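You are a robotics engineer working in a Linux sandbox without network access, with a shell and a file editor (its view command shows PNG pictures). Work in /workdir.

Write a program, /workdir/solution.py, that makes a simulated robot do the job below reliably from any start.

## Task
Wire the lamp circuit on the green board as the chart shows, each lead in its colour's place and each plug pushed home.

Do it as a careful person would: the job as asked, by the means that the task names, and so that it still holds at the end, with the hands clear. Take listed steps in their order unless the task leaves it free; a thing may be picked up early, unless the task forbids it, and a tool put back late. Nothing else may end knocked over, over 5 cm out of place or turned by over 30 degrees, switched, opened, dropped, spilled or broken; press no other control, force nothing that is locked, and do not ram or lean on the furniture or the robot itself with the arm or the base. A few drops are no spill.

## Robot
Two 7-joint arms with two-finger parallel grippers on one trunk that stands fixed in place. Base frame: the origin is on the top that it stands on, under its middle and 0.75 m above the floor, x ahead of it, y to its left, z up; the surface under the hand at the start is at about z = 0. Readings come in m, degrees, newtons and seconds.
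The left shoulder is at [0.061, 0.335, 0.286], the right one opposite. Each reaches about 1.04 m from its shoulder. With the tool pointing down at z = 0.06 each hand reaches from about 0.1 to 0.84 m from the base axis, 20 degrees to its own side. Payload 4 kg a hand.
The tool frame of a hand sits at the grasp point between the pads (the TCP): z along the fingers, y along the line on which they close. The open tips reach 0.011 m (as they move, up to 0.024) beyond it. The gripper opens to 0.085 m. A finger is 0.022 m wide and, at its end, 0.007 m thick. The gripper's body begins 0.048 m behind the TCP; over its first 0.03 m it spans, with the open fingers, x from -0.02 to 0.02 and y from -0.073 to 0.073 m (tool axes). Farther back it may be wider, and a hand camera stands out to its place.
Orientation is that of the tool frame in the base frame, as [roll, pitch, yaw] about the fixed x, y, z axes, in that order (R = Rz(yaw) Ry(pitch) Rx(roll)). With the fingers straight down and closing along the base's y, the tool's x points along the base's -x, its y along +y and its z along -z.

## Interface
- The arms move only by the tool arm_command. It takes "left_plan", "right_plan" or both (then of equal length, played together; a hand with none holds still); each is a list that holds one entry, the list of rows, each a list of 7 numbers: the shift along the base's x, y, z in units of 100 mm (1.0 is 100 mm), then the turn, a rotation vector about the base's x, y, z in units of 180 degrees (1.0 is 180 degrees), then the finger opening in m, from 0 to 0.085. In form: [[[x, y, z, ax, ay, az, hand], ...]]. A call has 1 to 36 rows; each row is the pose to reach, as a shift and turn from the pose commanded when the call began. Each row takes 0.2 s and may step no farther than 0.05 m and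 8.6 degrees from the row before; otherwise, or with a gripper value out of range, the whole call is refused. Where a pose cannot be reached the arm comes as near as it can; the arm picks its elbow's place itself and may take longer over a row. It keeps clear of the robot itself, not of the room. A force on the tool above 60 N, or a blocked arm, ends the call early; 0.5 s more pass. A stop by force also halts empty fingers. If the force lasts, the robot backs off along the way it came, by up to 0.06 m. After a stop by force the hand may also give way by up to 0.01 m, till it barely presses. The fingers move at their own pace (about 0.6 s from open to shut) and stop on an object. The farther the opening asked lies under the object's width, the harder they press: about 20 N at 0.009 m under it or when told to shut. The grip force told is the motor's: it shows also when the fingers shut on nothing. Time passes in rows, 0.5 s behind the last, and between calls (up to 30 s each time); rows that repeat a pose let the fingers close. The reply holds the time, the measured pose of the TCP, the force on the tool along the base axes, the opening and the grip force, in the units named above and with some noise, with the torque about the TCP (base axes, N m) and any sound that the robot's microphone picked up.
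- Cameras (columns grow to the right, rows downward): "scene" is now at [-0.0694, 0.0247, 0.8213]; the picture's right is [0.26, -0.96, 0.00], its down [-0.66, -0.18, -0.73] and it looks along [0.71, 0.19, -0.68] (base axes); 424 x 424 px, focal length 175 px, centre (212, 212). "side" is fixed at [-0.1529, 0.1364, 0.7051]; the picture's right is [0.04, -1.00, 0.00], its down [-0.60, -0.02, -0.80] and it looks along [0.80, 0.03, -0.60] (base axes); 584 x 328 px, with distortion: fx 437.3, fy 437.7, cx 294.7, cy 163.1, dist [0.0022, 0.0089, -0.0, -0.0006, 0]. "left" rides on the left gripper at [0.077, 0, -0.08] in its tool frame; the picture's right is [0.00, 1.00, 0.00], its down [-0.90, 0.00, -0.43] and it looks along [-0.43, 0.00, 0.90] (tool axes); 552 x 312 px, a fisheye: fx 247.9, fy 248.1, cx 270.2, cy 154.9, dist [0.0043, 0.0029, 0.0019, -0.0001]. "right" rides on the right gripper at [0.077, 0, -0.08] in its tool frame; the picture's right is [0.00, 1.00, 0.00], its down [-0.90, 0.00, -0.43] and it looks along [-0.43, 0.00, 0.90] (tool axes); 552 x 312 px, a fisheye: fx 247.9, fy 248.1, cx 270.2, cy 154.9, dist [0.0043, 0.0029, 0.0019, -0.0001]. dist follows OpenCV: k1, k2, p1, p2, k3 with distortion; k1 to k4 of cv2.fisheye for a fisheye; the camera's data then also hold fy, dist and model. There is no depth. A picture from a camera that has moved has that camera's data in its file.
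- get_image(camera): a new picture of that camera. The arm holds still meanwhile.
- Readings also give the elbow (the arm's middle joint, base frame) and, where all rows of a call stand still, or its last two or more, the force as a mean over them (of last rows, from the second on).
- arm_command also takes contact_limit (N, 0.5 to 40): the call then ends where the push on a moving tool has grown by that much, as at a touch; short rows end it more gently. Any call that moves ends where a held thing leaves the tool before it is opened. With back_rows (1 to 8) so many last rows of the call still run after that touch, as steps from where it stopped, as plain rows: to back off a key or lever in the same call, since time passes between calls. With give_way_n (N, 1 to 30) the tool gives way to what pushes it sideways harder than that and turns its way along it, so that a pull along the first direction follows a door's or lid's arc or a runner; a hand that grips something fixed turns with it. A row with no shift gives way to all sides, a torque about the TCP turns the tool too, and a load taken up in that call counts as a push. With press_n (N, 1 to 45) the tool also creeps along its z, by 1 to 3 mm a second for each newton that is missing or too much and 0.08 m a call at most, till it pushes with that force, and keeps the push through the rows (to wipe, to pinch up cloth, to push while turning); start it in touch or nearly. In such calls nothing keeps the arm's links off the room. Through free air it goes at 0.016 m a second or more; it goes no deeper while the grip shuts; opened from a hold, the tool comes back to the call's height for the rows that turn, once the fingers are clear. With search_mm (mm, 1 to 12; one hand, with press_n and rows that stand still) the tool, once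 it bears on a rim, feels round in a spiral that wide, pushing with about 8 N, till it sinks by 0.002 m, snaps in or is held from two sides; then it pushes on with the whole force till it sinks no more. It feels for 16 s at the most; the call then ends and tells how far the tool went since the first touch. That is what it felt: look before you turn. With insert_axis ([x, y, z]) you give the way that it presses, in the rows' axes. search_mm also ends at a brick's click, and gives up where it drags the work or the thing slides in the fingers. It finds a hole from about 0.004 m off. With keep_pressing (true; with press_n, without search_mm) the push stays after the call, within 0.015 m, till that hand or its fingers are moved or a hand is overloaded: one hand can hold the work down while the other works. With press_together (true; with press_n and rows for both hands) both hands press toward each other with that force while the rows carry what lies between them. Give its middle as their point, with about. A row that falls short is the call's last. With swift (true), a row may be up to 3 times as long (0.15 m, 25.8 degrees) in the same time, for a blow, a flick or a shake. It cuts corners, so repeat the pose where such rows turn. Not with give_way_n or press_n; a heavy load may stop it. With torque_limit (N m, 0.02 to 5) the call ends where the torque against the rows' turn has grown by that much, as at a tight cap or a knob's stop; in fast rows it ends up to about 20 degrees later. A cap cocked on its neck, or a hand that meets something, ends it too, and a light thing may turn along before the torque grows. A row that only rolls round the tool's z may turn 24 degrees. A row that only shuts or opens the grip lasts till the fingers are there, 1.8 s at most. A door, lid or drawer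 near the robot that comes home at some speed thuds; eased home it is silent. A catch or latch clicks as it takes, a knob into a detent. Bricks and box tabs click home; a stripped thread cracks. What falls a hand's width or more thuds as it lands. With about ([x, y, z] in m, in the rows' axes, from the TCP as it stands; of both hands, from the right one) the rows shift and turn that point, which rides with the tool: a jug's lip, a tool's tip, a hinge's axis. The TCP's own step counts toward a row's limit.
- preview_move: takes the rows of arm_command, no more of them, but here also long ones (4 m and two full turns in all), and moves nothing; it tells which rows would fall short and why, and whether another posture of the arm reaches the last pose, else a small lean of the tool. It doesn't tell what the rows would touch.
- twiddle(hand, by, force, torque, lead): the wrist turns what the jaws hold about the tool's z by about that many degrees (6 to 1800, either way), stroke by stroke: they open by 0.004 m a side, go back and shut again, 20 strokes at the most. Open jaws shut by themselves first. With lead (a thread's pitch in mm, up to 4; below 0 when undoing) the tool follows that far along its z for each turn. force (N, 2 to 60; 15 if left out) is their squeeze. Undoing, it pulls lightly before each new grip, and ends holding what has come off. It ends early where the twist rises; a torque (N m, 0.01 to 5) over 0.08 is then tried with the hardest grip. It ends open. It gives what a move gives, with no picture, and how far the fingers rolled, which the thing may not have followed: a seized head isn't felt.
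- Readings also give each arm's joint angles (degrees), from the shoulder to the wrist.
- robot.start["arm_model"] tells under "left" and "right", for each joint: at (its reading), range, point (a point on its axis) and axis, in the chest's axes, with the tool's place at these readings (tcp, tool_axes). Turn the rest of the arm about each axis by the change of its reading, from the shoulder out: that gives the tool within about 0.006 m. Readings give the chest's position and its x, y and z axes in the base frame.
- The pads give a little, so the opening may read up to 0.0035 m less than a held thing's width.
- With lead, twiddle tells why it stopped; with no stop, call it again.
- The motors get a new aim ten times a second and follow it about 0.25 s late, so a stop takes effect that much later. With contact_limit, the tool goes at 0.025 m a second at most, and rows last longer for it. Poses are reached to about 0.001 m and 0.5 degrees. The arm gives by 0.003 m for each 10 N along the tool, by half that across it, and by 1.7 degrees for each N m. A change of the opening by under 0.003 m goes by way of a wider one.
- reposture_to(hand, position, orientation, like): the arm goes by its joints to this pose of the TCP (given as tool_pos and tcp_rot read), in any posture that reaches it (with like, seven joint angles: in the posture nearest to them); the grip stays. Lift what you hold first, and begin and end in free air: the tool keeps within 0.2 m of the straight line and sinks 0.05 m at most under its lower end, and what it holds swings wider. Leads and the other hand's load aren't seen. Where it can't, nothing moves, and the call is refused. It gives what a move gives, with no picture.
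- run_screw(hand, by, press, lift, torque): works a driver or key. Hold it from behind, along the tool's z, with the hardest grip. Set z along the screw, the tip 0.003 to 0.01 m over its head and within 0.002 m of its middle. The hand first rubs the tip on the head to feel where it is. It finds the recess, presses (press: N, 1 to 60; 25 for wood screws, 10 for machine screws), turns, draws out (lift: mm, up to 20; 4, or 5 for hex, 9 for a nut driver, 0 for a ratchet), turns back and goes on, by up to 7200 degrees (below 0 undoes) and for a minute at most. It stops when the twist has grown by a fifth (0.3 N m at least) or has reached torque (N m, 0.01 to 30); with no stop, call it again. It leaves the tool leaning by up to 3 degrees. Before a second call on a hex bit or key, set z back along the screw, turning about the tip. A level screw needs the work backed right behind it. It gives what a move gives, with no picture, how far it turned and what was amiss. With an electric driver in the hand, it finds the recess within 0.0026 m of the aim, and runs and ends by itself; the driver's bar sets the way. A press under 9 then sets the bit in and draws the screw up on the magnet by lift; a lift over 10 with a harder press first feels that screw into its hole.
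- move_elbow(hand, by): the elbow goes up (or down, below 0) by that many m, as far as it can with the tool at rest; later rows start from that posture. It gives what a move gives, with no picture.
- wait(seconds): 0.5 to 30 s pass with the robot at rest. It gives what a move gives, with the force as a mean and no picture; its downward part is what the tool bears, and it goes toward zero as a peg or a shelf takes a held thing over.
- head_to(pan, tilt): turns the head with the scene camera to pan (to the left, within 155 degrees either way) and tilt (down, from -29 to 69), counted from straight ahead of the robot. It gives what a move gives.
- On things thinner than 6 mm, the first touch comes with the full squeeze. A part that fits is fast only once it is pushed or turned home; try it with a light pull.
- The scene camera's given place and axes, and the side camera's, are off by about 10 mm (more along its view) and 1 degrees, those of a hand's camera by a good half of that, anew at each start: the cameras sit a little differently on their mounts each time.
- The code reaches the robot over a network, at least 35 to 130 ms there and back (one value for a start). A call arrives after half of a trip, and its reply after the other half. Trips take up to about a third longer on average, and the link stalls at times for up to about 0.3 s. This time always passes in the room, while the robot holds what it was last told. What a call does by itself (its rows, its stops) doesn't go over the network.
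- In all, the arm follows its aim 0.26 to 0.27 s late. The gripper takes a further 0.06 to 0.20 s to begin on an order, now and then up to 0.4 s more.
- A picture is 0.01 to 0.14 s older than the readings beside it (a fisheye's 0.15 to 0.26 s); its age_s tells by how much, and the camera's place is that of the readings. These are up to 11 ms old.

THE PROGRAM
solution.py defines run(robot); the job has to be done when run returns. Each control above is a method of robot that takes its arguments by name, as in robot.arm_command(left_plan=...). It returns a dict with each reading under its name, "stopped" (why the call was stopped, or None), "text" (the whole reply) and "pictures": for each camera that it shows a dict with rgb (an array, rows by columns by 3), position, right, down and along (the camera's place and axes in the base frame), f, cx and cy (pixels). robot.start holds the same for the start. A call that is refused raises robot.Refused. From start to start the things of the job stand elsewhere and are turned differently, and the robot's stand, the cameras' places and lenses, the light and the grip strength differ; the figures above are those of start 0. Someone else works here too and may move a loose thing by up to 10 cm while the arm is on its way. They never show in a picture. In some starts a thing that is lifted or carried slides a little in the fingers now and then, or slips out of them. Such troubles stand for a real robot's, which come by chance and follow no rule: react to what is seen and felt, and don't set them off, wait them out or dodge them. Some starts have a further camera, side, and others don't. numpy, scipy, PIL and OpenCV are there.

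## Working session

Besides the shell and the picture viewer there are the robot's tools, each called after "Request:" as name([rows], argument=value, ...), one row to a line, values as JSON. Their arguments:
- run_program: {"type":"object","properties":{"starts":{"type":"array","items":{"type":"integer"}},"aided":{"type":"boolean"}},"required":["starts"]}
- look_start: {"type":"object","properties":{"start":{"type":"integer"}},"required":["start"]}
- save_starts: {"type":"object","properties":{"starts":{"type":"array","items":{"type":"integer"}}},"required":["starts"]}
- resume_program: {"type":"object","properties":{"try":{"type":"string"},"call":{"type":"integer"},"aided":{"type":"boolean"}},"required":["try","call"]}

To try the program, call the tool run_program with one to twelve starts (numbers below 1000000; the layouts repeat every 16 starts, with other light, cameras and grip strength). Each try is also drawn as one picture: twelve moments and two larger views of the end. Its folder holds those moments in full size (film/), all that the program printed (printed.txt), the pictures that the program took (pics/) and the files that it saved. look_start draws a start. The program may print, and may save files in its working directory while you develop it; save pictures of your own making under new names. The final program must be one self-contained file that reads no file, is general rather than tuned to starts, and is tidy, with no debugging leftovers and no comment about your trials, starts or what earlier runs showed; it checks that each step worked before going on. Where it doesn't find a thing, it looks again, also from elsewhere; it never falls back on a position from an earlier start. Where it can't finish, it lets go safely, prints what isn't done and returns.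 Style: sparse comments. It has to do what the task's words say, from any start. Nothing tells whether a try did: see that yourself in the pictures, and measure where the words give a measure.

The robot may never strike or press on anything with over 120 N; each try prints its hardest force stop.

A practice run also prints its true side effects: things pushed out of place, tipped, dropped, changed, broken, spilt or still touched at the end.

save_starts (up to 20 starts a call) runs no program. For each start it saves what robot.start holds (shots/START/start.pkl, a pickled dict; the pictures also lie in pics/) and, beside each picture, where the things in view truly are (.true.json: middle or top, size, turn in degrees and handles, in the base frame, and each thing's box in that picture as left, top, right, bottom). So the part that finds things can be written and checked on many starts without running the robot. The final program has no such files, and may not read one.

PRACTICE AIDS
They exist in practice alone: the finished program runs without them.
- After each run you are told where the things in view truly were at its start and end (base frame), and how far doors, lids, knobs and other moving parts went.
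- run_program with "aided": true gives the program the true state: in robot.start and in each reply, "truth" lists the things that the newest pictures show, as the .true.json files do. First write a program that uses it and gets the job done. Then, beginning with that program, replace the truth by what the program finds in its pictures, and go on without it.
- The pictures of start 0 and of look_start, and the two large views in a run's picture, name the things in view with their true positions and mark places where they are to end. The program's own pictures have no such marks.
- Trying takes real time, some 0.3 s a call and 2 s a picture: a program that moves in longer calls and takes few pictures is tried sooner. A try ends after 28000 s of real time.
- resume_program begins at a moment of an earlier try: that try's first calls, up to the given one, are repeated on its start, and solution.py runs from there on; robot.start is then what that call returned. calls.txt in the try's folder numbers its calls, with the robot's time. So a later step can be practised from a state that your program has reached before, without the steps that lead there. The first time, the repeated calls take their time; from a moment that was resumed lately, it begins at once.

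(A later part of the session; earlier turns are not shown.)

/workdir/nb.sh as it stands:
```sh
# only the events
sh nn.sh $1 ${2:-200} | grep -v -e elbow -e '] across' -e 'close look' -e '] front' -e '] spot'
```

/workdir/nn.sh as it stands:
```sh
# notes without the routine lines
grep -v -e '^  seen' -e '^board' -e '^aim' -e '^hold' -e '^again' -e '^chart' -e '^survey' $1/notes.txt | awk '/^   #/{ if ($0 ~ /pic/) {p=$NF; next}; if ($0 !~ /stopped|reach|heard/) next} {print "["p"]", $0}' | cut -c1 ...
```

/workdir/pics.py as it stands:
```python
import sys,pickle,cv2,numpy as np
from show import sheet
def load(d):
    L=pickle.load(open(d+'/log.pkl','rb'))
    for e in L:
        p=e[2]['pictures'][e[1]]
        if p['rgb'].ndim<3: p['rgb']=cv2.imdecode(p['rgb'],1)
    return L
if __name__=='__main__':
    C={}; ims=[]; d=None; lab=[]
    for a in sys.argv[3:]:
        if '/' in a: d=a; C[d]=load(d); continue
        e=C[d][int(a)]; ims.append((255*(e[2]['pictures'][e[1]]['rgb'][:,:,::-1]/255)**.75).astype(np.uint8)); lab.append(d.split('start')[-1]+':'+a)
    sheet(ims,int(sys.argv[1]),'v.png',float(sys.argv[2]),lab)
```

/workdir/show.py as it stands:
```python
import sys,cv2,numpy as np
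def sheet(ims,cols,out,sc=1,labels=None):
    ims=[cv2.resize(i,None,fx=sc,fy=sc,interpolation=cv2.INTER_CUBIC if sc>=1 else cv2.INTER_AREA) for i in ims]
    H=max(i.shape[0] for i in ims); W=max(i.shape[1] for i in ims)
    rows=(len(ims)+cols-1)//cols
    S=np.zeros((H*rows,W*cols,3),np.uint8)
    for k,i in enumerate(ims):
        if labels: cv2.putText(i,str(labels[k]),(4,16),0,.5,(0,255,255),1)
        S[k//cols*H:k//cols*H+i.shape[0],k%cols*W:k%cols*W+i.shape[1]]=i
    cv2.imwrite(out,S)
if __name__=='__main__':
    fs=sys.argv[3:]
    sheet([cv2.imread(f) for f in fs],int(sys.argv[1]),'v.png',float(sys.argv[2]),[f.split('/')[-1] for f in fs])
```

View /workdir/v.png

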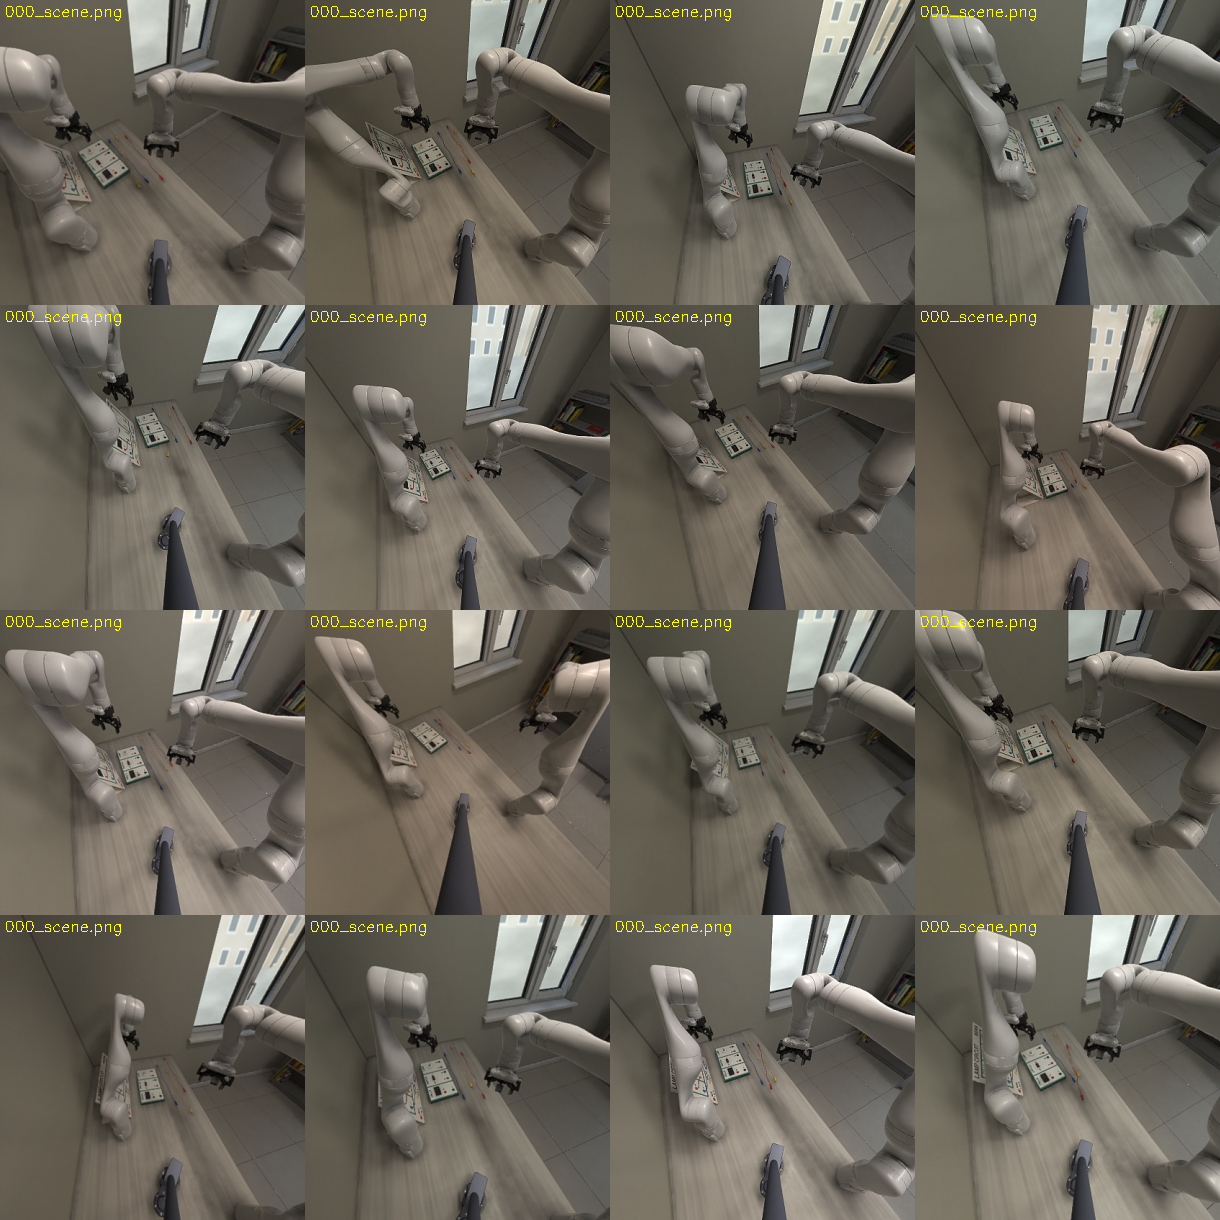

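Request:
resume_program(try="043_start240", call=161, aided=true)

```text
start 240: the program ran to its end; ended at 373 s after 33 calls; force stops 0; side effects: lc red plug plus is still touched; picture: runs/048_start240/film.png
truly, at the start (base frame, m): red lead middle [0.683, 0.278, 0.003]; red plug middle [0.545, 0.118, 0.006], turned -76.0 degrees; red plug middle [0.822, 0.439, 0.006], turned -79.0 degrees; yellow lead middle [0.533, 0.177, 0.003]; yellow plug middle [0.396, 0.015, 0.006], turned -100.0 degrees; yellow plug middle [0.67, 0.339, 0.006], turned -106.0 degrees; blue lead middle [0.541, 0.29, 0.003]; blue plug middle [0.402, 0.13, 0.006], turned -126.0 degrees; blue plug middle [0.68, 0.45, 0.006], turned -64.0 degrees; slide switch middle [0.412, 0.403, 0.044], slid to 0.0 (shut 0.0, open 0.014); wiring chart middle [0.237, 0.558, 0.133], turned 43.0 degrees; circuit board middle [0.44, 0.39, 0.033], turned 42.0 degrees
truly, at the end (base frame, m): red lead middle [0.436, 0.407, 0.085]; red plug middle [0.454, 0.322, 0.069], turned -140.0 degrees; red plug middle [0.475, 0.364, 0.039], turned 136.0 degrees; yellow lead middle [0.544, 0.403, 0.15]; yellow plug middle [0.499, 0.363, 0.045], turned 176.0 degrees; yellow plug middle [0.532, 0.406, 0.045], turned -149.0 degrees; blue lead middle [0.541, 0.29, 0.003]; blue plug middle [0.402, 0.13, 0.006], turned -126.0 degrees; blue plug middle [0.68, 0.45, 0.006], turned 172.0 degrees; circuit board middle [0.44, 0.39, 0.033], turned 42.0 degrees; slide switch middle [0.412, 0.403, 0.044], slid to 0.0 (shut 0.0, open 0.014); wiring chart middle [0.237, 0.558, 0.133], turned 43.0 degrees
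truly, parts that move: slide switch slides from 0 (shut) to 14 (open) mm: 0 at the start, 0 to 0 on the way, 0 at the end
```

```bash
cd /workdir && grep -v -e elbow -e ' pic ' runs/048_start240/notes.txt | cut -c1-200 | sed 's/q \[.*\] e//' 
```

```text
   #2 343.8 arm_ l  [0.4446, 0.2145, 0.1785] [-95 -10   0] F [-0.03, -0.06, -0.21] w 0.0256 0.1  0.6714  
   #3 346.2 arm_ l  [0.4449, 0.2251, 0.0898] [-95 -40   0] F [-0.02, 0.22, -0.1] w 0.0256 0.0  0.5843  
   #4 347.9 arm_ l  [0.4514, 0.2788, 0.0946] [-95 -40   0] F [0.02, 0.11, -0.09] w 0.0256 0.0  0.598  
board [0.44   0.3916 0.032 ] 42.4217 0.8025 
aim -0.07 -0.48 
close look 
stands A 0.69 0.89 [ 0.1 -0.   1.4] [([0.455, 0.322, 0.045], 0), ([0.475, 0.363, 0.039], 90)]
   #6 350.1 arm_ l  [0.452, 0.3044, 0.0647] [-95 -40   0] F [-0.07, 0.19, 0.03] w 0.0256 0.0  0.5846  
   #7 351.7 arm_ l  [0.4525, 0.3042, 0.065] [-95 -40   0] F [1.66, 0.05, 0.47] w 0.0127 2.8  0.5827  
   #8 353.3 arm_ l  [0.4525, 0.3042, 0.065] [-95 -40   0] F [0.96, 0.03, 0.36] w 0.0127 24.5  0.5827  
   #9 354.9 arm_ l  [0.4525, 0.3044, 0.0651] [-95 -40   0] F [0.8, -0.16, -6.23] w 0.0127 24.5  0.5853  
truth [('red plug', [0.454, 0.322, 0.045], 1), ('red plug', [0.475, 0.363, 0.039], 90), ('circuit board', [0.44, 0.39, 0.033], 0)] 
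   #11 356.5 arm_ l  [0.4528, 0.3045, 0.0662] [-95 -39   0] F [0.63, -1.3, -8.3] w 0.0127 24.7  0.5839  
truth [('red plug', [0.454, 0.322, 0.046], 1), ('red plug', [0.475, 0.363, 0.039], 90), ('circuit board', [0.44, 0.39, 0.033], 0)] 
   #13 358.1 arm_ l  [0.4528, 0.3045, 0.0681] [-95 -39   0] F [-0.01, -1.53, -8.26] w 0.0127 24.9  0.5859  
truth [('red plug', [0.454, 0.323, 0.048], 1), ('red plug', [0.475, 0.363, 0.039], 90), ('circuit board', [0.44, 0.39, 0.033], 0)] 
   #15 359.8 arm_ l  [0.4528, 0.304, 0.0724] [-95 -40   0] F [0.95, -1.15, -1.7] w 0.0127 24.7  0.5904  
truth [('red plug', [0.454, 0.322, 0.053], 1), ('red plug', [0.475, 0.363, 0.039], 90), ('circuit board', [0.44, 0.39, 0.033], 0)] 
   #17 361.4 arm_ l  [0.4528, 0.304, 0.0738] [-95 -40   0] F [0.42, -0.66, -2.82] w 0.0127 24.9  0.5903  
truth [('red plug', [0.454, 0.322, 0.054], 1), ('red plug', [0.475, 0.363, 0.039], 90), ('circuit board', [0.44, 0.39, 0.033], 0)] 
   #19 363.1 arm_ l  [0.4525, 0.3041, 0.0767] [-95 -40   0] F [1.34, 0.2, 0.61] w 0.0127 24.0  0.5895  {'heard': 'pop'}
truth [('red plug', [0.454, 0.322, 0.057], 1), ('red plug', [0.475, 0.363, 0.039], 90), ('circuit board', [0.44, 0.39, 0.033], 0)] 
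   #21 364.7 arm_ l  [0.452, 0.3046, 0.0785] [-95 -40   0] F [0.1, 0.27, 0.09] w 0.0127 24.6  0.5908  
truth [('red plug', [0.454, 0.323, 0.059], 1), ('red plug', [0.475, 0.363, 0.039], 90), ('circuit board', [0.44, 0.39, 0.033], 0)] 
   #23 366.4 arm_ l  [0.4523, 0.3046, 0.0805] [-95 -40   0] F [0.0, -0.1, -0.15] w 0.0127 24.0  0.5943  
truth [('red plug', [0.454, 0.323, 0.061], 1), ('red plug', [0.475, 0.363, 0.039], 90), ('circuit board', [0.44, 0.39, 0.033], 0)] 
   #25 368.0 arm_ l  [0.4522, 0.3045, 0.0827] [-95 -40   0] F [0.25, 0.19, -0.19] w 0.0127 24.8  0.5937  
truth [('red plug', [0.454, 0.323, 0.063], 1), ('red plug', [0.475, 0.364, 0.039], 90), ('circuit board', [0.44, 0.39, 0.033], 0)] 
   #27 369.7 arm_ l  [0.452, 0.3045, 0.0843] [-95 -40   0] F [0.0, 0.17, 0.04] w 0.0127 24.1  0.5963  
truth [('red plug', [0.454, 0.323, 0.065], 1), ('red plug', [0.475, 0.364, 0.039], 90), ('circuit board', [0.44, 0.39, 0.033], 0)] 
   #29 371.3 arm_ l  [0.4533, 0.3044, 0.0867] [-95 -40   0] F [0.07, 0.0, -0.39] w 0.0127 24.4  0.5968  
truth [('red plug', [0.455, 0.322, 0.067], 1), ('red plug', [0.475, 0.364, 0.039], 90), ('circuit board', [0.44, 0.39, 0.033], 0)] 
   #31 373.0 arm_ l  [0.4526, 0.3041, 0.0888] [-95 -40   0] F [0.15, 0.07, -0.37] w 0.0127 24.2  0.5988  
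truth [('red plug', [0.454, 0.322, 0.069], 1), ('red plug', [0.475, 0.364, 0.039], 90), ('circuit board', [0.44, 0.39, 0.033], 0)] 
hold 0.83 0.96 [ 0.    0.05 -0.1 ] [0.454  0.3234 0.0688] 89.7978 [([0.454, 0.322, 0.069], 1), ([0.475, 0.364, 0.039], 90)]
```

```bash
cd /workdir && cp solution_clean_047.py solution.py && diff -rq src src_v6; cat ed.py; cat src/exp7.py; for s in 242 244 246; do echo "#### $s"; sh nb.sh runs/043_start$s 230 | grep -v -e '] poke' -e "contact_limit': 3.5" -e "contact_limit': 15" -e 'move l' -e '] pressed' | sed 's/q \[[^]]*\] e//' | awk '/== drop/{p=1} p' | head -34 | cut -c1-190; done
```

```text
Files src/expr.py and src_v6/expr.py differ
def edit(p,pairs):
    s=open(p).read()
    for a,b in pairs:
        if isinstance(a,tuple):
            i=s.index(a[0]); j=s.index(a[1],i); s=s[:i]+b+s[j:]
        else:
            assert s.count(a)==1,(s.count(a),a); s=s.replace(a,b)
    open(p,'w').write(s)

# lets the plug slip at a random point of each first carry
import random
DROPPED=set(); _carry=Job.carry
def carry(self,colour,name):
    key=(colour,len(self.open_sockets(colour)))
    if key in DROPPED: return _carry(self,colour,name)
    DROPPED.add(key)
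    hand=self.hand; real=hand.play
    rnd=random.Random(int(abs(self.board.o[0])*1e4)+len(DROPPED))
    def play(poses,**o):
        hand.play=real
        f=rnd.uniform(0.1,1.0); k=int(f*len(poses)); note('== drop at',f)
        if not real(poses[:k],**o): return False
        hand.opening=0.02; real([poses[k-1]]*2); hand.opening=0.0
        return real(poses[k:],**o)
    hand.play=play
    try: return _carry(self,colour,name)
    finally: hand.play=real
Job.carry=carry
#### 242
[56] == drop D [-0.0015 -0.0079  0.0253] 
[56] !! Trying again: the blue plug slipped out.
[57] == take blue [ 0.12  -0.054  0.006] to D 
[59] measured 0.83 0.6 [0.6703 0.509  0.0388] -0.7709 [([0.482, 0.334, 0.045], 0), ([0.668, 0.508, 0.038], 90)]
[61] measured 0.94 0.9 [0.6707 0.5082 0.0377] 4.1797 [([0.482, 0.334, 0.045], 0), ([0.669, 0.507, 0.038], 90)]
[61] shift [0.6709 0.5083 0.0572] -141.3247 0 0.024 0 0 
[61] !! Trying again: the blue plug lay awkwardly.
[61]    #204 413.3 arm_ l {'contact_limit': 8} [0.6956, 0.4759, 0.1138] [-60  -1  -1] F [-3.0, 2.1, -1.5] w 0.0126 43.0  0.5079 stopped in row 17 (left hand): the force on the tool changed b
[62] == take blue [ 0.134 -0.118 -0.026] to D 
[64] measured 0.72 0.6 [0.7218 0.4682 0.0112] 8.7894 [([0.482, 0.334, 0.045], 1), ([0.722, 0.467, 0.01], 76)]
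[66] measured 0.87 0.88 [0.7222 0.4677 0.0121] 8.4874 [([0.482, 0.334, 0.045], 1), ([0.722, 0.467, 0.01], 76)]
[66] shift [0.7187 0.4597 0.0315] -113.2539 0 0.024 0 0 
[66] !! Trying again: the blue plug lay awkwardly.
[67] == take blue [ 0.123 -0.144 -0.026] to D 
[69] measured 0.99 0.76 [0.7276 0.4415 0.0107] 19.3872 [([0.482, 0.334, 0.045], 0), ([0.728, 0.441, 0.01], 73)]
[69] grasp (0.5, array([0.7197, 0.4469, 0.0348]), (-34.601181707408415, 25.612790942119595), 0.03) False 
[73] == drop D [ 0.0122 -0.0025  0.0228] 
[73] !! Trying again: the blue plug slipped out.
[74] == take blue [ 0.143 -0.054  0.006] to D 
[76] measured 0.96 0.85 [0.6869 0.519  0.0425] 22.7223 [([0.482, 0.334, 0.045], 1), ([0.688, 0.519, 0.043], 69)]
[76] grasp (-0.3, array([0.6776, 0.5195, 0.0697]), (-3.1010490300115237, 27.277728834466647), 0.023) True 
[90]    #328 612.7 arm_ l {'contact_limit': 2.5} [0.6796, 0.5046, 0.0715] [-79 -40   1] F [0.7, -1.1, 0.7] w 0.0128 37.9  0.4651 stopped in row 4 (left hand): the force on the tool changed b
[90] pin is in True 
[90] == push D 
[91] stands D 0.83 0.67 [-0.1 -0.   8.4] [([0.482, 0.334, 0.045], 0), ([0.677, 0.523, 0.052], 5)]
[91] neck width 0.0049 
[91]    #337 628.6 arm_ l {'contact_limit': 20} [0.6828, 0.5129, 0.096] [-80 -42   1] F [-0.6, -2.4, 3.2] w 0.0031 38.2  0.4661 stopped in row 16 (left hand): the force on the tool changed b
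[91] corner 0.0378 
[91] unplug D [ 0.12   -0.15   -0.0256] 
[91] !! Trying again: no plug went home in socket D.
[92] == take blue [ 0.119 -0.135 -0.026] to D 
[94] measured 0.93 0.91 [0.7196 0.4432 0.0244] 60.823 [([0.482, 0.334, 0.045], 1), ([0.719, 0.444, 0.022], 39)]
[94] grasp (0.0, array([0.7239, 0.438 , 0.0501]), (-50.45881734563767, -10.822999639319157), 0.03) False 
[101]    #389 725.4 arm_ l {'contact_limit': 2.5} [0.6816, 0.5036, 0.0723] [-80 -41   0] F [0.3, -0.9, -0.3] w 0.0132 43.6  0.4605 stopped in row 4 (left hand): the force on the tool changed
#### 244
[21] == drop C [ 0.0017 -0.0068  0.0162] 
[21] !! Trying again: the yellow plug slipped out.
[22] == take yellow [ 0.08  -0.066  0.006] to C 
[24] measured 1.0 0.93 [0.5903 0.4117 0.0388] 2.6282 [([0.549, 0.374, 0.045], 0), ([0.59, 0.411, 0.038], 90)]
[24] grasp (3.7, array([0.6002, 0.4207, 0.0626]), (-124.43902122448407, 37.37180273224275), 0.023) True 
[24]    #81 195.8 arm_ l  [0.5975, 0.4137, 0.1031] [-125   36    1] F [0.8, 0.9, 0.6] w 0.0223 0.1  0.4431 stopped in row 4 (left hand): the arm was blocked (forearm on something outside); t
[24] !! Trying again: stopped in row 4 (left hand): the arm was blocked (forearm on something outside); the commanded pose is now the measured one.
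[24]    #82 197.2 arm_ l  [0.6017, 0.4246, 0.1213] [-125   36    1] F [1.0, 0.1, -0.4] w 0.0223 0.2  0.4369 stopped in row 4 (left hand): the arm was blocked (forearm on something outside); 
[25] == take yellow [ 0.08  -0.066  0.006] to C 
[27] measured 1.0 0.91 [0.5899 0.4117 0.0385] 1.3083 [([0.549, 0.374, 0.045], 0), ([0.59, 0.411, 0.038], 90)]
[27] grasp (3.7, array([0.6001, 0.4212, 0.062 ]), (-124.04909555833086, 38.69174452152691), 0.023) True 
[27]    #91 219.2 arm_ l  [0.5914, 0.4121, 0.1157] [-126   37    0] F [-0.5, -0.2, 0.0] w 0.0233 0.0  0.4479 stopped in row 7 (left hand): the arm was blocked (forearm on something outside);
[27] !! Trying again: stopped in row 7 (left hand): the arm was blocked (forearm on something outside); the commanded pose is now the measured one.
[27]    #92 220.6 arm_ l  [0.5967, 0.4224, 0.133] [-126   37    0] F [0.6, 0.8, 0.6] w 0.0233 0.0  0.4412 stopped in row 5 (left hand): the arm was blocked (forearm on something outside); th
[28] == take red [-0.331 -0.199 -0.026] to + 
[30] measured 1.0 0.99 [0.4153 0.0226 0.0073] -0.6643 [([0.415, 0.022, 0.006], 90), ([0.731, 0.305, 0.006], 90)]
[30] grasp (0.0, array([0.4294, 0.0354, 0.0249]), (-137.7394622441473, 50.0), 0.03) False 
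[36] stands + 0.73 1.0 [-0.4  0.1  1.4] [([0.405, 0.289, 0.045], 0), ([0.733, 0.3, 0.006], 90)]
[37] == take red [ 0.095 -0.247 -0.026] to A 
[39] measured 1.0 1.0 [0.733  0.3001 0.007 ] -0.1123 [([0.405, 0.289, 0.045], 0), ([0.733, 0.3, 0.006], 90)]
[39] grasp (0.0, array([0.7145, 0.3047, 0.0249]), (-13.893344757600232, 50.0), 0.03) False 
[43] == drop A [-0.0045 -0.0094  0.0149] 
[43] !! Trying again: the red plug slipped out.
[44] == take red [-0.026 -0.113 -0.026] to A 
[46] measured 1.0 0.96 [0.5554 0.3021 0.0099] 15.4451 [([0.405, 0.289, 0.045], 0), ([0.555, 0.302, 0.01], 75)]
[46] shift [0.5555 0.3022 0.0294] -34.0634 0 0.064 90 0 
[46] !! Trying again: the red plug lay awkwardly.
[47] == take red [ 0.068 -0.173 -0.026] to A 
[49] measured 1.0 1.0 [0.6612 0.3292 0.0078] 3.8399 [([0.405, 0.289, 0.045], 0), ([0.662, 0.329, 0.007], 87)]
[49] grasp (1.0, array([0.6489, 0.3345, 0.0284]), (-23.58462328868697, 36.16010519073245), 0.03) False 
[55] stands A 0.83 1.0 [0.4 0.  1.2] [([0.405, 0.289, 0.045], 0), ([0.508, 0.33, 0.045], 0)]
[56] == take blue [-0.288 -0.123 -0.026] to - 
[58] measured 1.0 0.86 [0.3868 0.1043 0.0066] 0.0252 [([0.386, 0.104, 0.006], 90), ([0.677, 0.412, 0.006], 90)]
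[58] grasp (0.0, array([0.4005, 0.1176, 0.0249]), (-136.12834941449518, 50.0), 0.03) False 
#### 246
[56] == drop - [-0.0099  0.004   0.0026] 
[56] !! Trying again: the blue plug slipped out.
[57] == take blue [-0.15  -0.053  0.006] to - 
[59] measured 0.94 0.86 [0.3768 0.2404 0.0474] 28.6951 [([0.377, 0.239, 0.045], 63), ([0.586, 0.428, 0.045], 0)]
[59] grasp (1.0, array([0.3756, 0.2434, 0.0721]), (-70.03666694989514, 11.304918724181618), 0.03) False 
[63] == drop - [ 0.0097 -0.0043  0.0127] 
[63] !! Trying again: the blue plug slipped out.
[64] == take blue [-0.139 -0.061  0.006] to - 
[66] measured 0.98 0.85 [0.3869 0.2394 0.04  ] 2.5124 [([0.387, 0.239, 0.04], 82), ([0.586, 0.428, 0.045], 0)]
[66] grasp (2.0, array([0.3813, 0.2567, 0.0594]), (-79.01304977970682, 47.48759393606004), 0.03) False 
[67] !! Trying again: the fingers shut to 6 mm, not on the plug alone.
[68] == take blue [-0.144 -0.06   0.006] to - 
[70] measured 0.97 0.84 [0.3822 0.2368 0.0379] -2.7195 [([0.382, 0.236, 0.038], 90), ([0.586, 0.428, 0.045], 0)]
[70] grasp (np.float64(1.0213687360943378), array([0.3783, 0.2563, 0.0555]), (-81.78675208017128, 52.719534469408785), 0.03) False 
[71] !! Trying again: the blue plug has moved.
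[72] == take blue [-0.144 -0.06   0.006] to - 
[74] measured 0.99 0.82 [0.3822 0.237  0.0382] 2.2365 [([0.382, 0.236, 0.038], 90), ([0.586, 0.428, 0.045], 0)]
[74] grasp (1.0, array([0.3788, 0.255 , 0.0575]), (-82.85484316122948, 47.76349574446324), 0.03) False 
[75] !! Trying again: the fingers shut to 0 mm, not on the plug alone.
[76] == take blue [-0.153 -0.057  0.006] to - 
[78] measured 0.99 0.72 [0.3747 0.2347 0.0394] -5.4958 [([0.375, 0.234, 0.038], 90), ([0.586, 0.428, 0.045], 0)]
[78] grasp (0.0, array([0.3713, 0.2552, 0.056 ]), (-80.51011698722473, 55.49584695184674), 0.03) False 
[79] !! Trying again: the blue plug has moved.
[80] == take blue [-0.153 -0.057  0.006] to - 
[82] measured 0.99 0.71 [0.3745 0.2346 0.0393] -4.6029 [([0.375, 0.234, 0.038], 90), ([0.586, 0.428, 0.045], 0)]
[82] grasp (0.0, array([0.3713, 0.2549, 0.0562]), (-81.1957984626157, 54.602862260340636), 0.03) False 
[83] !! Trying again: the blue plug has moved.
[84] == take blue [-0.153 -0.057  0.006] to - 
[86] measured 0.99 0.67 [0.3746 0.2342 0.0387] -3.6503 [([0.375, 0.234, 0.038], 90), ([0.586, 0.428, 0.045], 0)]
[86] grasp (0.0, array([0.3715, 0.2543, 0.056 ]), (-81.3690849223073, 53.65032220629775), 0.03) False 
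[87] !! Trying again: the blue plug has moved.
[88] stands C 0.41 0.39 [ 0.1 -0.   1.1] [([0.509, 0.348, 0.045], 0), ([0.543, 0.391, 0.045], 0)]
[88] stands B 0.88 0.96 [0.1 0.  1. ] [([0.509, 0.348, 0.045], 0), ([0.543, 0.391, 0.045], 0)]
[88] stands + 0.48 0.92 [-0.  -0.   6.7] [([0.357, 0.279, 0.046], 1), ([0.464, 0.309, 0.045], 0)]
```

```bash
cd /workdir && sh nb.sh runs/043_start242 230 | grep -v -e "contact_limit': 3.5" -e "contact_limit': 15" -e 'move l' | sed 's/q \[[^]]*\] e//' | awk '/^\[76\]/{p=1} p' | cut -c1-150 | grep -v -e '] poke' | head -60;  grep -n '^hold\|^poke\|^spot' runs/043_start242/notes.txt | sed -n '52,84p' | cut -c1-150; python3 pics.py 3 0.75 runs/043_start242 78 81 84 89 90 91
```

```text
[76] measured 0.96 0.85 [0.6869 0.519  0.0425] 22.7223 [([0.482, 0.334, 0.045], 1), ([0.688, 0.519, 0.043], 69)]
[76] grasp (-0.3, array([0.6776, 0.5195, 0.0697]), (-3.1010490300115237, 27.277728834466647), 0.023) True 
[90] pressed [2.6 0.  1.3]  
[90]    #328 612.7 arm_ l {'contact_limit': 2.5} [0.6796, 0.5046, 0.0715] [-79 -40   1] F [0.7, -1.1, 0.7] w 0.0128 37.9  0.4651 stopped in row 4 (lef
[90] pin is in True 
[90] == push D 
[91] stands D 0.83 0.67 [-0.1 -0.   8.4] [([0.482, 0.334, 0.045], 0), ([0.677, 0.523, 0.052], 5)]
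[91] neck width 0.0049 
[91]    #337 628.6 arm_ l {'contact_limit': 20} [0.6828, 0.5129, 0.096] [-80 -42   1] F [-0.6, -2.4, 3.2] w 0.0031 38.2  0.4661 stopped in row 16 (lef
[91] pressed [-0.6 -2.4  3.2]  
[91] pressed [-0.98 -2.5  17.9 ]  
[91] corner 0.0378 
[91] unplug D [ 0.12   -0.15   -0.0256] 
[91] !! Trying again: no plug went home in socket D.
[92] == take blue [ 0.119 -0.135 -0.026] to D 
[94] measured 0.93 0.91 [0.7196 0.4432 0.0244] 60.823 [([0.482, 0.334, 0.045], 1), ([0.719, 0.444, 0.022], 39)]
[94] grasp (0.0, array([0.7239, 0.438 , 0.0501]), (-50.45881734563767, -10.822999639319157), 0.03) False 
[101] pressed [ 0.3 -0.4  1.4]  
[101]    #389 725.4 arm_ l {'contact_limit': 2.5} [0.6816, 0.5036, 0.0723] [-80 -41   0] F [0.3, -0.9, -0.3] w 0.0132 43.6  0.4605 stopped in row 4 (l
[101] pin is in True 
[101] == push D 
[102] stands D 0.8 0.74 [ 0.1 -0.   8. ] [([0.482, 0.334, 0.045], 0), ([0.678, 0.522, 0.052], 3)]
[102] neck width 0.0064 
[102]    #398 741.1 arm_ l {'contact_limit': 20} [0.68, 0.5128, 0.0909] [-80 -42   0] F [-2.9, -1.6, 1.4] w 0.0064 41.9  0.4688 stopped in row 18 (lef
[102] pressed [-2.9 -1.6  1.4]  
[102] pressed [-4.64 -2.7  19.3 ]  
[102] corner 0.0333 
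[102] unplug D [ 0.12   -0.15   -0.0256] 
[102] !! Trying again: no plug went home in socket D.
[103] == take blue [ 0.127 -0.133 -0.026] to D 
[105] measured 0.97 0.93 [0.724  0.4505 0.0132] 25.2361 [([0.482, 0.334, 0.045], 1), ([0.725, 0.451, 0.013], 64)]
[105] grasp (0.0, array([0.7173, 0.444 , 0.0371]), (44.08954919092628, 24.76391561428579), 0.03) False 
[111] pressed [-4.53 -2.07 13.31] snap 
[112] stands D 0.86 0.85 [ 0.1 -0.   0.4] [([0.482, 0.334, 0.045], 1), ([0.677, 0.521, 0.045], 1)]
[113] stands - 0.82 0.93 [-0.1  0.  -0.4] [([0.482, 0.334, 0.045], 1), ([0.677, 0.521, 0.045], 1)]
[113] stands A 0.68 0.97 [-0.1  0.   1.5] [([0.448, 0.373, 0.045], 0), ([0.555, 0.402, 0.045], 0)]
[113] stands C 0.62 0.74 [-0.2  0.  -0.2] [([0.6, 0.441, 0.045], 0), ([0.633, 0.484, 0.046], 1)]
[113] stands D 0.0 0.0 [ 0.  0. 14.] [([0.482, 0.334, 0.045], 1), ([0.677, 0.521, 0.045], 1)]
[113] stands B 0.88 1.0 [ 0.  -0.   0.2] [([0.6, 0.441, 0.045], 0), ([0.633, 0.484, 0.046], 1)]
[113] stands + 0.52 1.0 [-0.  -0.   1.6] [([0.448, 0.373, 0.045], 0), ([0.555, 0.402, 0.045], 0)]
[114] stands D 0.83 0.76 [0.  0.  0.6] [([0.482, 0.334, 0.045], 1), ([0.677, 0.521, 0.045], 1)]
[114] stands C 0.87 0.91 [-0.3 -0.1  2. ] [([0.6, 0.441, 0.045], 0), ([0.633, 0.484, 0.046], 1)]
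[114] stands + 0.6 0.95 [-0.  -0.1  1.5] [([0.448, 0.373, 0.045], 0), ([0.555, 0.402, 0.045], 0)]
[115] stands C 0.92 1.0 [-0.3  0.   1.7] [([0.6, 0.441, 0.045], 0), ([0.633, 0.484, 0.046], 1)]
[116] stands C 0.73 1.0 [-0.1 -0.   1.9] [([0.6, 0.441, 0.045], 0), ([0.633, 0.484, 0.046], 1)]
[117] stands C 0.83 0.96 [-0.3  0.   2.2] [([0.6, 0.441, 0.045], 0), ([0.633, 0.484, 0.046], 1)]
[118] stands C 0.55 0.83 [-0.5 -0.2  2. ] [([0.6, 0.441, 0.045], 0), ([0.633, 0.484, 0.046], 1)]
[118] == push C 
[119] stands C 0.92 0.65 [-0.2 -0.1  1.5] [([0.6, 0.441, 0.045], 0), ([0.633, 0.484, 0.046], 1)]
[119] neck width 0.0042 
[119] neck width 0.0135 
[119]    #477 891.1 arm_ l  [0.6405, 0.4748, 0.1009] [-65 -42   1] F [0.22, 0.41, 2.08] w 0.0046 0.1  0.4619 stopped in row 1 (left hand): the force o
[119] neck width 0.0 
[119] !! Trying again: no plug went home in socket C.
[120] == take yellow [ 0.08  -0.045  0.006] to C 
[122] measured 0.49 0.41 [0.6268 0.4753 0.0568] 6.2919 [([0.6, 0.442, 0.045], 0), ([0.633, 0.484, 0.046], 2)]
[124] measured 0.62 0.45 [0.6335 0.485  0.0632] 62.725 [([0.6, 0.442, 0.045], 0), ([0.633, 0.484, 0.046], 2)]
[124] !! Trying again: two views of the yellow plug do not agree.
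[125] == take yellow [ 0.201 -0.019 -0.026] to C 
[126] !! Trying again: the yellow plug is not where it seemed to be.
629:poke [0.37 0.77 0.52] [ 0.7 -0.1  1.5] 
632:hold 0.79 0.48 [-0.01 -0.03 -0.11] [0.6777 0.5237 0.067 ] 89.5966 [([0.482, 0.334, 0.045], 0), ([0.677, 0.524, 0.066], 12)]
633:spot -3.1 0.0 
636:poke [-0.1   0.86 -0.58] [1.2 1.2 1.1] 
638:poke [ 0.16  0.4  -0.17] [0.7 0.2 0.3] 
641:hold 0.85 0.48 [0.   0.02 0.7 ] [0.6766 0.5244 0.065 ] 89.6455 [([0.482, 0.334, 0.045], 0), ([0.676, 0.524, 0.065], 12)]
642:spot 0.8 -0.8 
645:poke [ 0.1   0.86 -0.18] [-0.1  1.7  0.6] 
647:poke [ 0.1   0.76 -0.18] [0.5 0.5 0.9] 
650:hold 0.77 0.52 [-0.   -0.06 -1.1 ] [0.6765 0.521  0.0667] 89.6616 [([0.482, 0.334, 0.045], 0), ([0.676, 0.521, 0.066], 12)]
651:spot 0.8 0.8 
654:poke [-0.03  0.33  1.02] [-0.6  0.4  1. ] 
656:poke [-0.11 -0.07  1.06] [ 0.  -0.3  1.7] 
659:hold 0.89 0.46 [-0.01  0.01  0.55] [0.6774 0.5208 0.0678] 89.6693 [([0.482, 0.334, 0.045], 0), ([0.677, 0.521, 0.067], 12)]
660:spot 2.1 0.0 
663:poke [-0.03  0.25  0.64] [-0.4 -0.2  1.3] 
665:poke [0.05 0.06 0.64] [0.2 0.8 1. ] 
668:hold 0.84 0.52 [-0.    0.08  0.67] [0.6766 0.5198 0.0663] 89.6391 [([0.482, 0.334, 0.045], 0), ([0.676, 0.52, 0.066], 12)]
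669:spot -0.5 -1.5 
672:poke [ 0.52  0.05 -0.23] [0.7 0.1 1.6] 
674:poke [ 0.72  0.05 -0.23] [ 0.3 -0.7  2.2] 
677:hold 0.75 0.46 [-0.01 -0.09 -1.22] [0.6752 0.5228 0.0672] 89.6796 [([0.482, 0.334, 0.045], 0), ([0.675, 0.522, 0.066], 12)]
678:spot -0.5 1.5 
681:poke [-0.55 -0.51  1.25] [-0.7  0.7  0. ] 
683:poke [0.15 0.29 1.15] [ 0.6 -0.2  0.6] 
686:hold 0.93 0.52 [-0.    0.04  0.85] [0.6779 0.5226 0.0664] 89.6339 [([0.482, 0.334, 0.045], 0), ([0.678, 0.522, 0.066], 12)]
687:spot -5.7 0.0 
690:poke [ 0.45 -0.18 -2.7 ] [ 0.97 -0.99  2.59] 
769:hold 0.53 0.48 [-0.    0.04  0.21] [0.7138 0.4507 0.0534] 60.8264 [([0.482, 0.334, 0.045], 0), ([0.712, 0.451, 0.051], 39)]
773:hold 0.93 0.59 [-0.01 -0.03 -0.53] [0.6881 0.4628 0.1236] 89.8085 [([0.482, 0.334, 0.045], 0), ([0.687, 0.464, 0.122], 10)]
779:hold 0.9 0.54 [-0.01 -0.02 -0.05] [0.6828 0.4878 0.0803] 89.8841 [([0.482, 0.334, 0.045], 0), ([0.682, 0.489, 0.079], 10)]
785:hold 0.98 0.61 [-0.01  0.04  0.12] [0.6767 0.5225 0.0661] 89.8132 [([0.482, 0.334, 0.045], 0), ([0.675, 0.524, 0.065], 10)]
791:spot -0.5 0.0 
```

View /workdir/v.png

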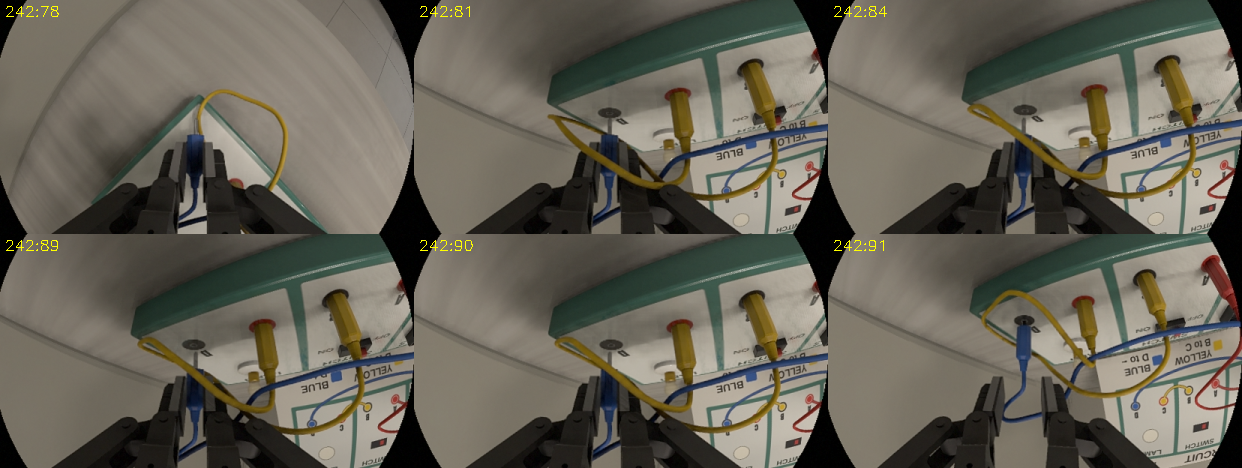

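```bash
cd /workdir && grep -A26 '^== push C' runs/043_start242/notes.txt | grep -v elbow | sed 's/q \[[^]]*\] e//' | cut -c1-230; python3 pics.py 2 1.1 runs/043_start242 118 119; grep -h "neck width" runs/*/notes.txt | awk '{print $3}' | sort | uniq -c | tr '\n' ';'
```

```text
== push C 
   #466 868.5 arm_ l  [0.6479, 0.4553, 0.1137] [-65 -42   0] F [-0.37, 0.19, -0.35] w 0.0262 0.0  0.4573  
   #467 pic left 119
board [0.5423 0.4714 0.032 ] 40.9017 0.7224 
aim 0.19 -0.3 
close look 
stands C 0.92 0.65 [-0.2 -0.1  1.5] [([0.6, 0.441, 0.045], 0), ([0.633, 0.484, 0.046], 1)]
   #468 870.7 arm_ l  [0.6375, 0.4758, 0.0894] [-65 -42   0] F [-0.07, -1.14, 1.32] w 0.0262 0.5  0.4558  
   #469 872.5 arm_ l  [0.6388, 0.475, 0.0929] [-65 -42   0] F [-1.47, -2.99, 4.89] w 0.0042 14.0  0.4558  
   #470 878.6 arm_ l  [0.6385, 0.4751, 0.0928] [-65 -42   0] F [-0.65, -3.21, 6.56] w 0.0042 13.9  0.4551  
neck width 0.0042 
   #471 881.2 arm_ l  [0.6381, 0.4741, 0.0931] [-65 -42   0] F [-0.19, -0.25, -0.05] w 0.0258 0.1  0.4551  
   #472 882.8 arm_ l  [0.6371, 0.4769, 0.0834] [-65 -42   0] F [-0.03, -0.54, 0.48] w 0.0258 0.2  0.4531  
   #473 885.0 arm_ l  [0.6369, 0.4764, 0.0842] [-65 -42   0] F [-1.85, -1.32, 1.27] w 0.0135 43.0  0.4555  
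   #474 886.4 arm_ l  [0.6369, 0.4764, 0.0842] [-65 -42   0] F [-2.26, -1.83, 1.05] w 0.0135 42.4  0.4555  
neck width 0.0135 
   #475 888.0 arm_ l  [0.6377, 0.4772, 0.084] [-65 -42   0] F [-0.2, -0.41, 0.8] w 0.0255 0.2  0.4565  
   #476 889.5 arm_ l  [0.6368, 0.4768, 0.0878] [-65 -42   0] F [0.07, 0.28, -0.04] w 0.0255 0.1  0.4572  
   #477 891.1 arm_ l  [0.6405, 0.4748, 0.1009] [-65 -42   1] F [0.22, 0.41, 2.08] w 0.0046 0.1  0.4619 stopped in row 1 (left hand): the force on the tool passed its limit at 96 N (the readings {'stops so far': '1, the hardest at 
   #478 892.6 arm_ l  [0.6397, 0.4736, 0.1002] [-64 -43   1] F [-0.19, -3.9, 3.1] w 0.0 34.6  0.4633  {'stops so far': '1, the hardest at 96 N'}
neck width 0.0 
   #479 895.3 arm_ l  [0.6401, 0.4723, 0.1011] [-64 -43   1] F [1.49, -0.72, 0.91] w 0.026 0.1  0.4633  {'stops so far': '1, the hardest at 96 N'}
   #480 897.3 arm_ l  [0.6499, 0.4508, 0.1277] [-64 -43   1] F [-0.13, -0.14, 0.31] w 0.026 0.0  0.4607  {'stops so far': '1, the hardest at 96 N'}
      3 0.0;      1 0.0001;      1 0.0002;      1 0.0003;      1 0.0015;      1 0.0042;      1 0.0043;      1 0.0048;      1 0.0049;      1 0.005;      1 0.0052;      2 0.0058;      3 0.006;      2 0.0061;      3 0.0062;      3 0.0063;      3 0.0064;      1 0.0065;      1 0.0066;      5 0.0067;      7 0.0068;      5 0.0069;      1 0.007;      8 0.0071;      9 0.0072;      5 0.0073;      1 0.0074;      1 0.0075;      1 0.0076;      1 0.0125;      2 0.0128;      4 0.013;      2 0.0135;
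```

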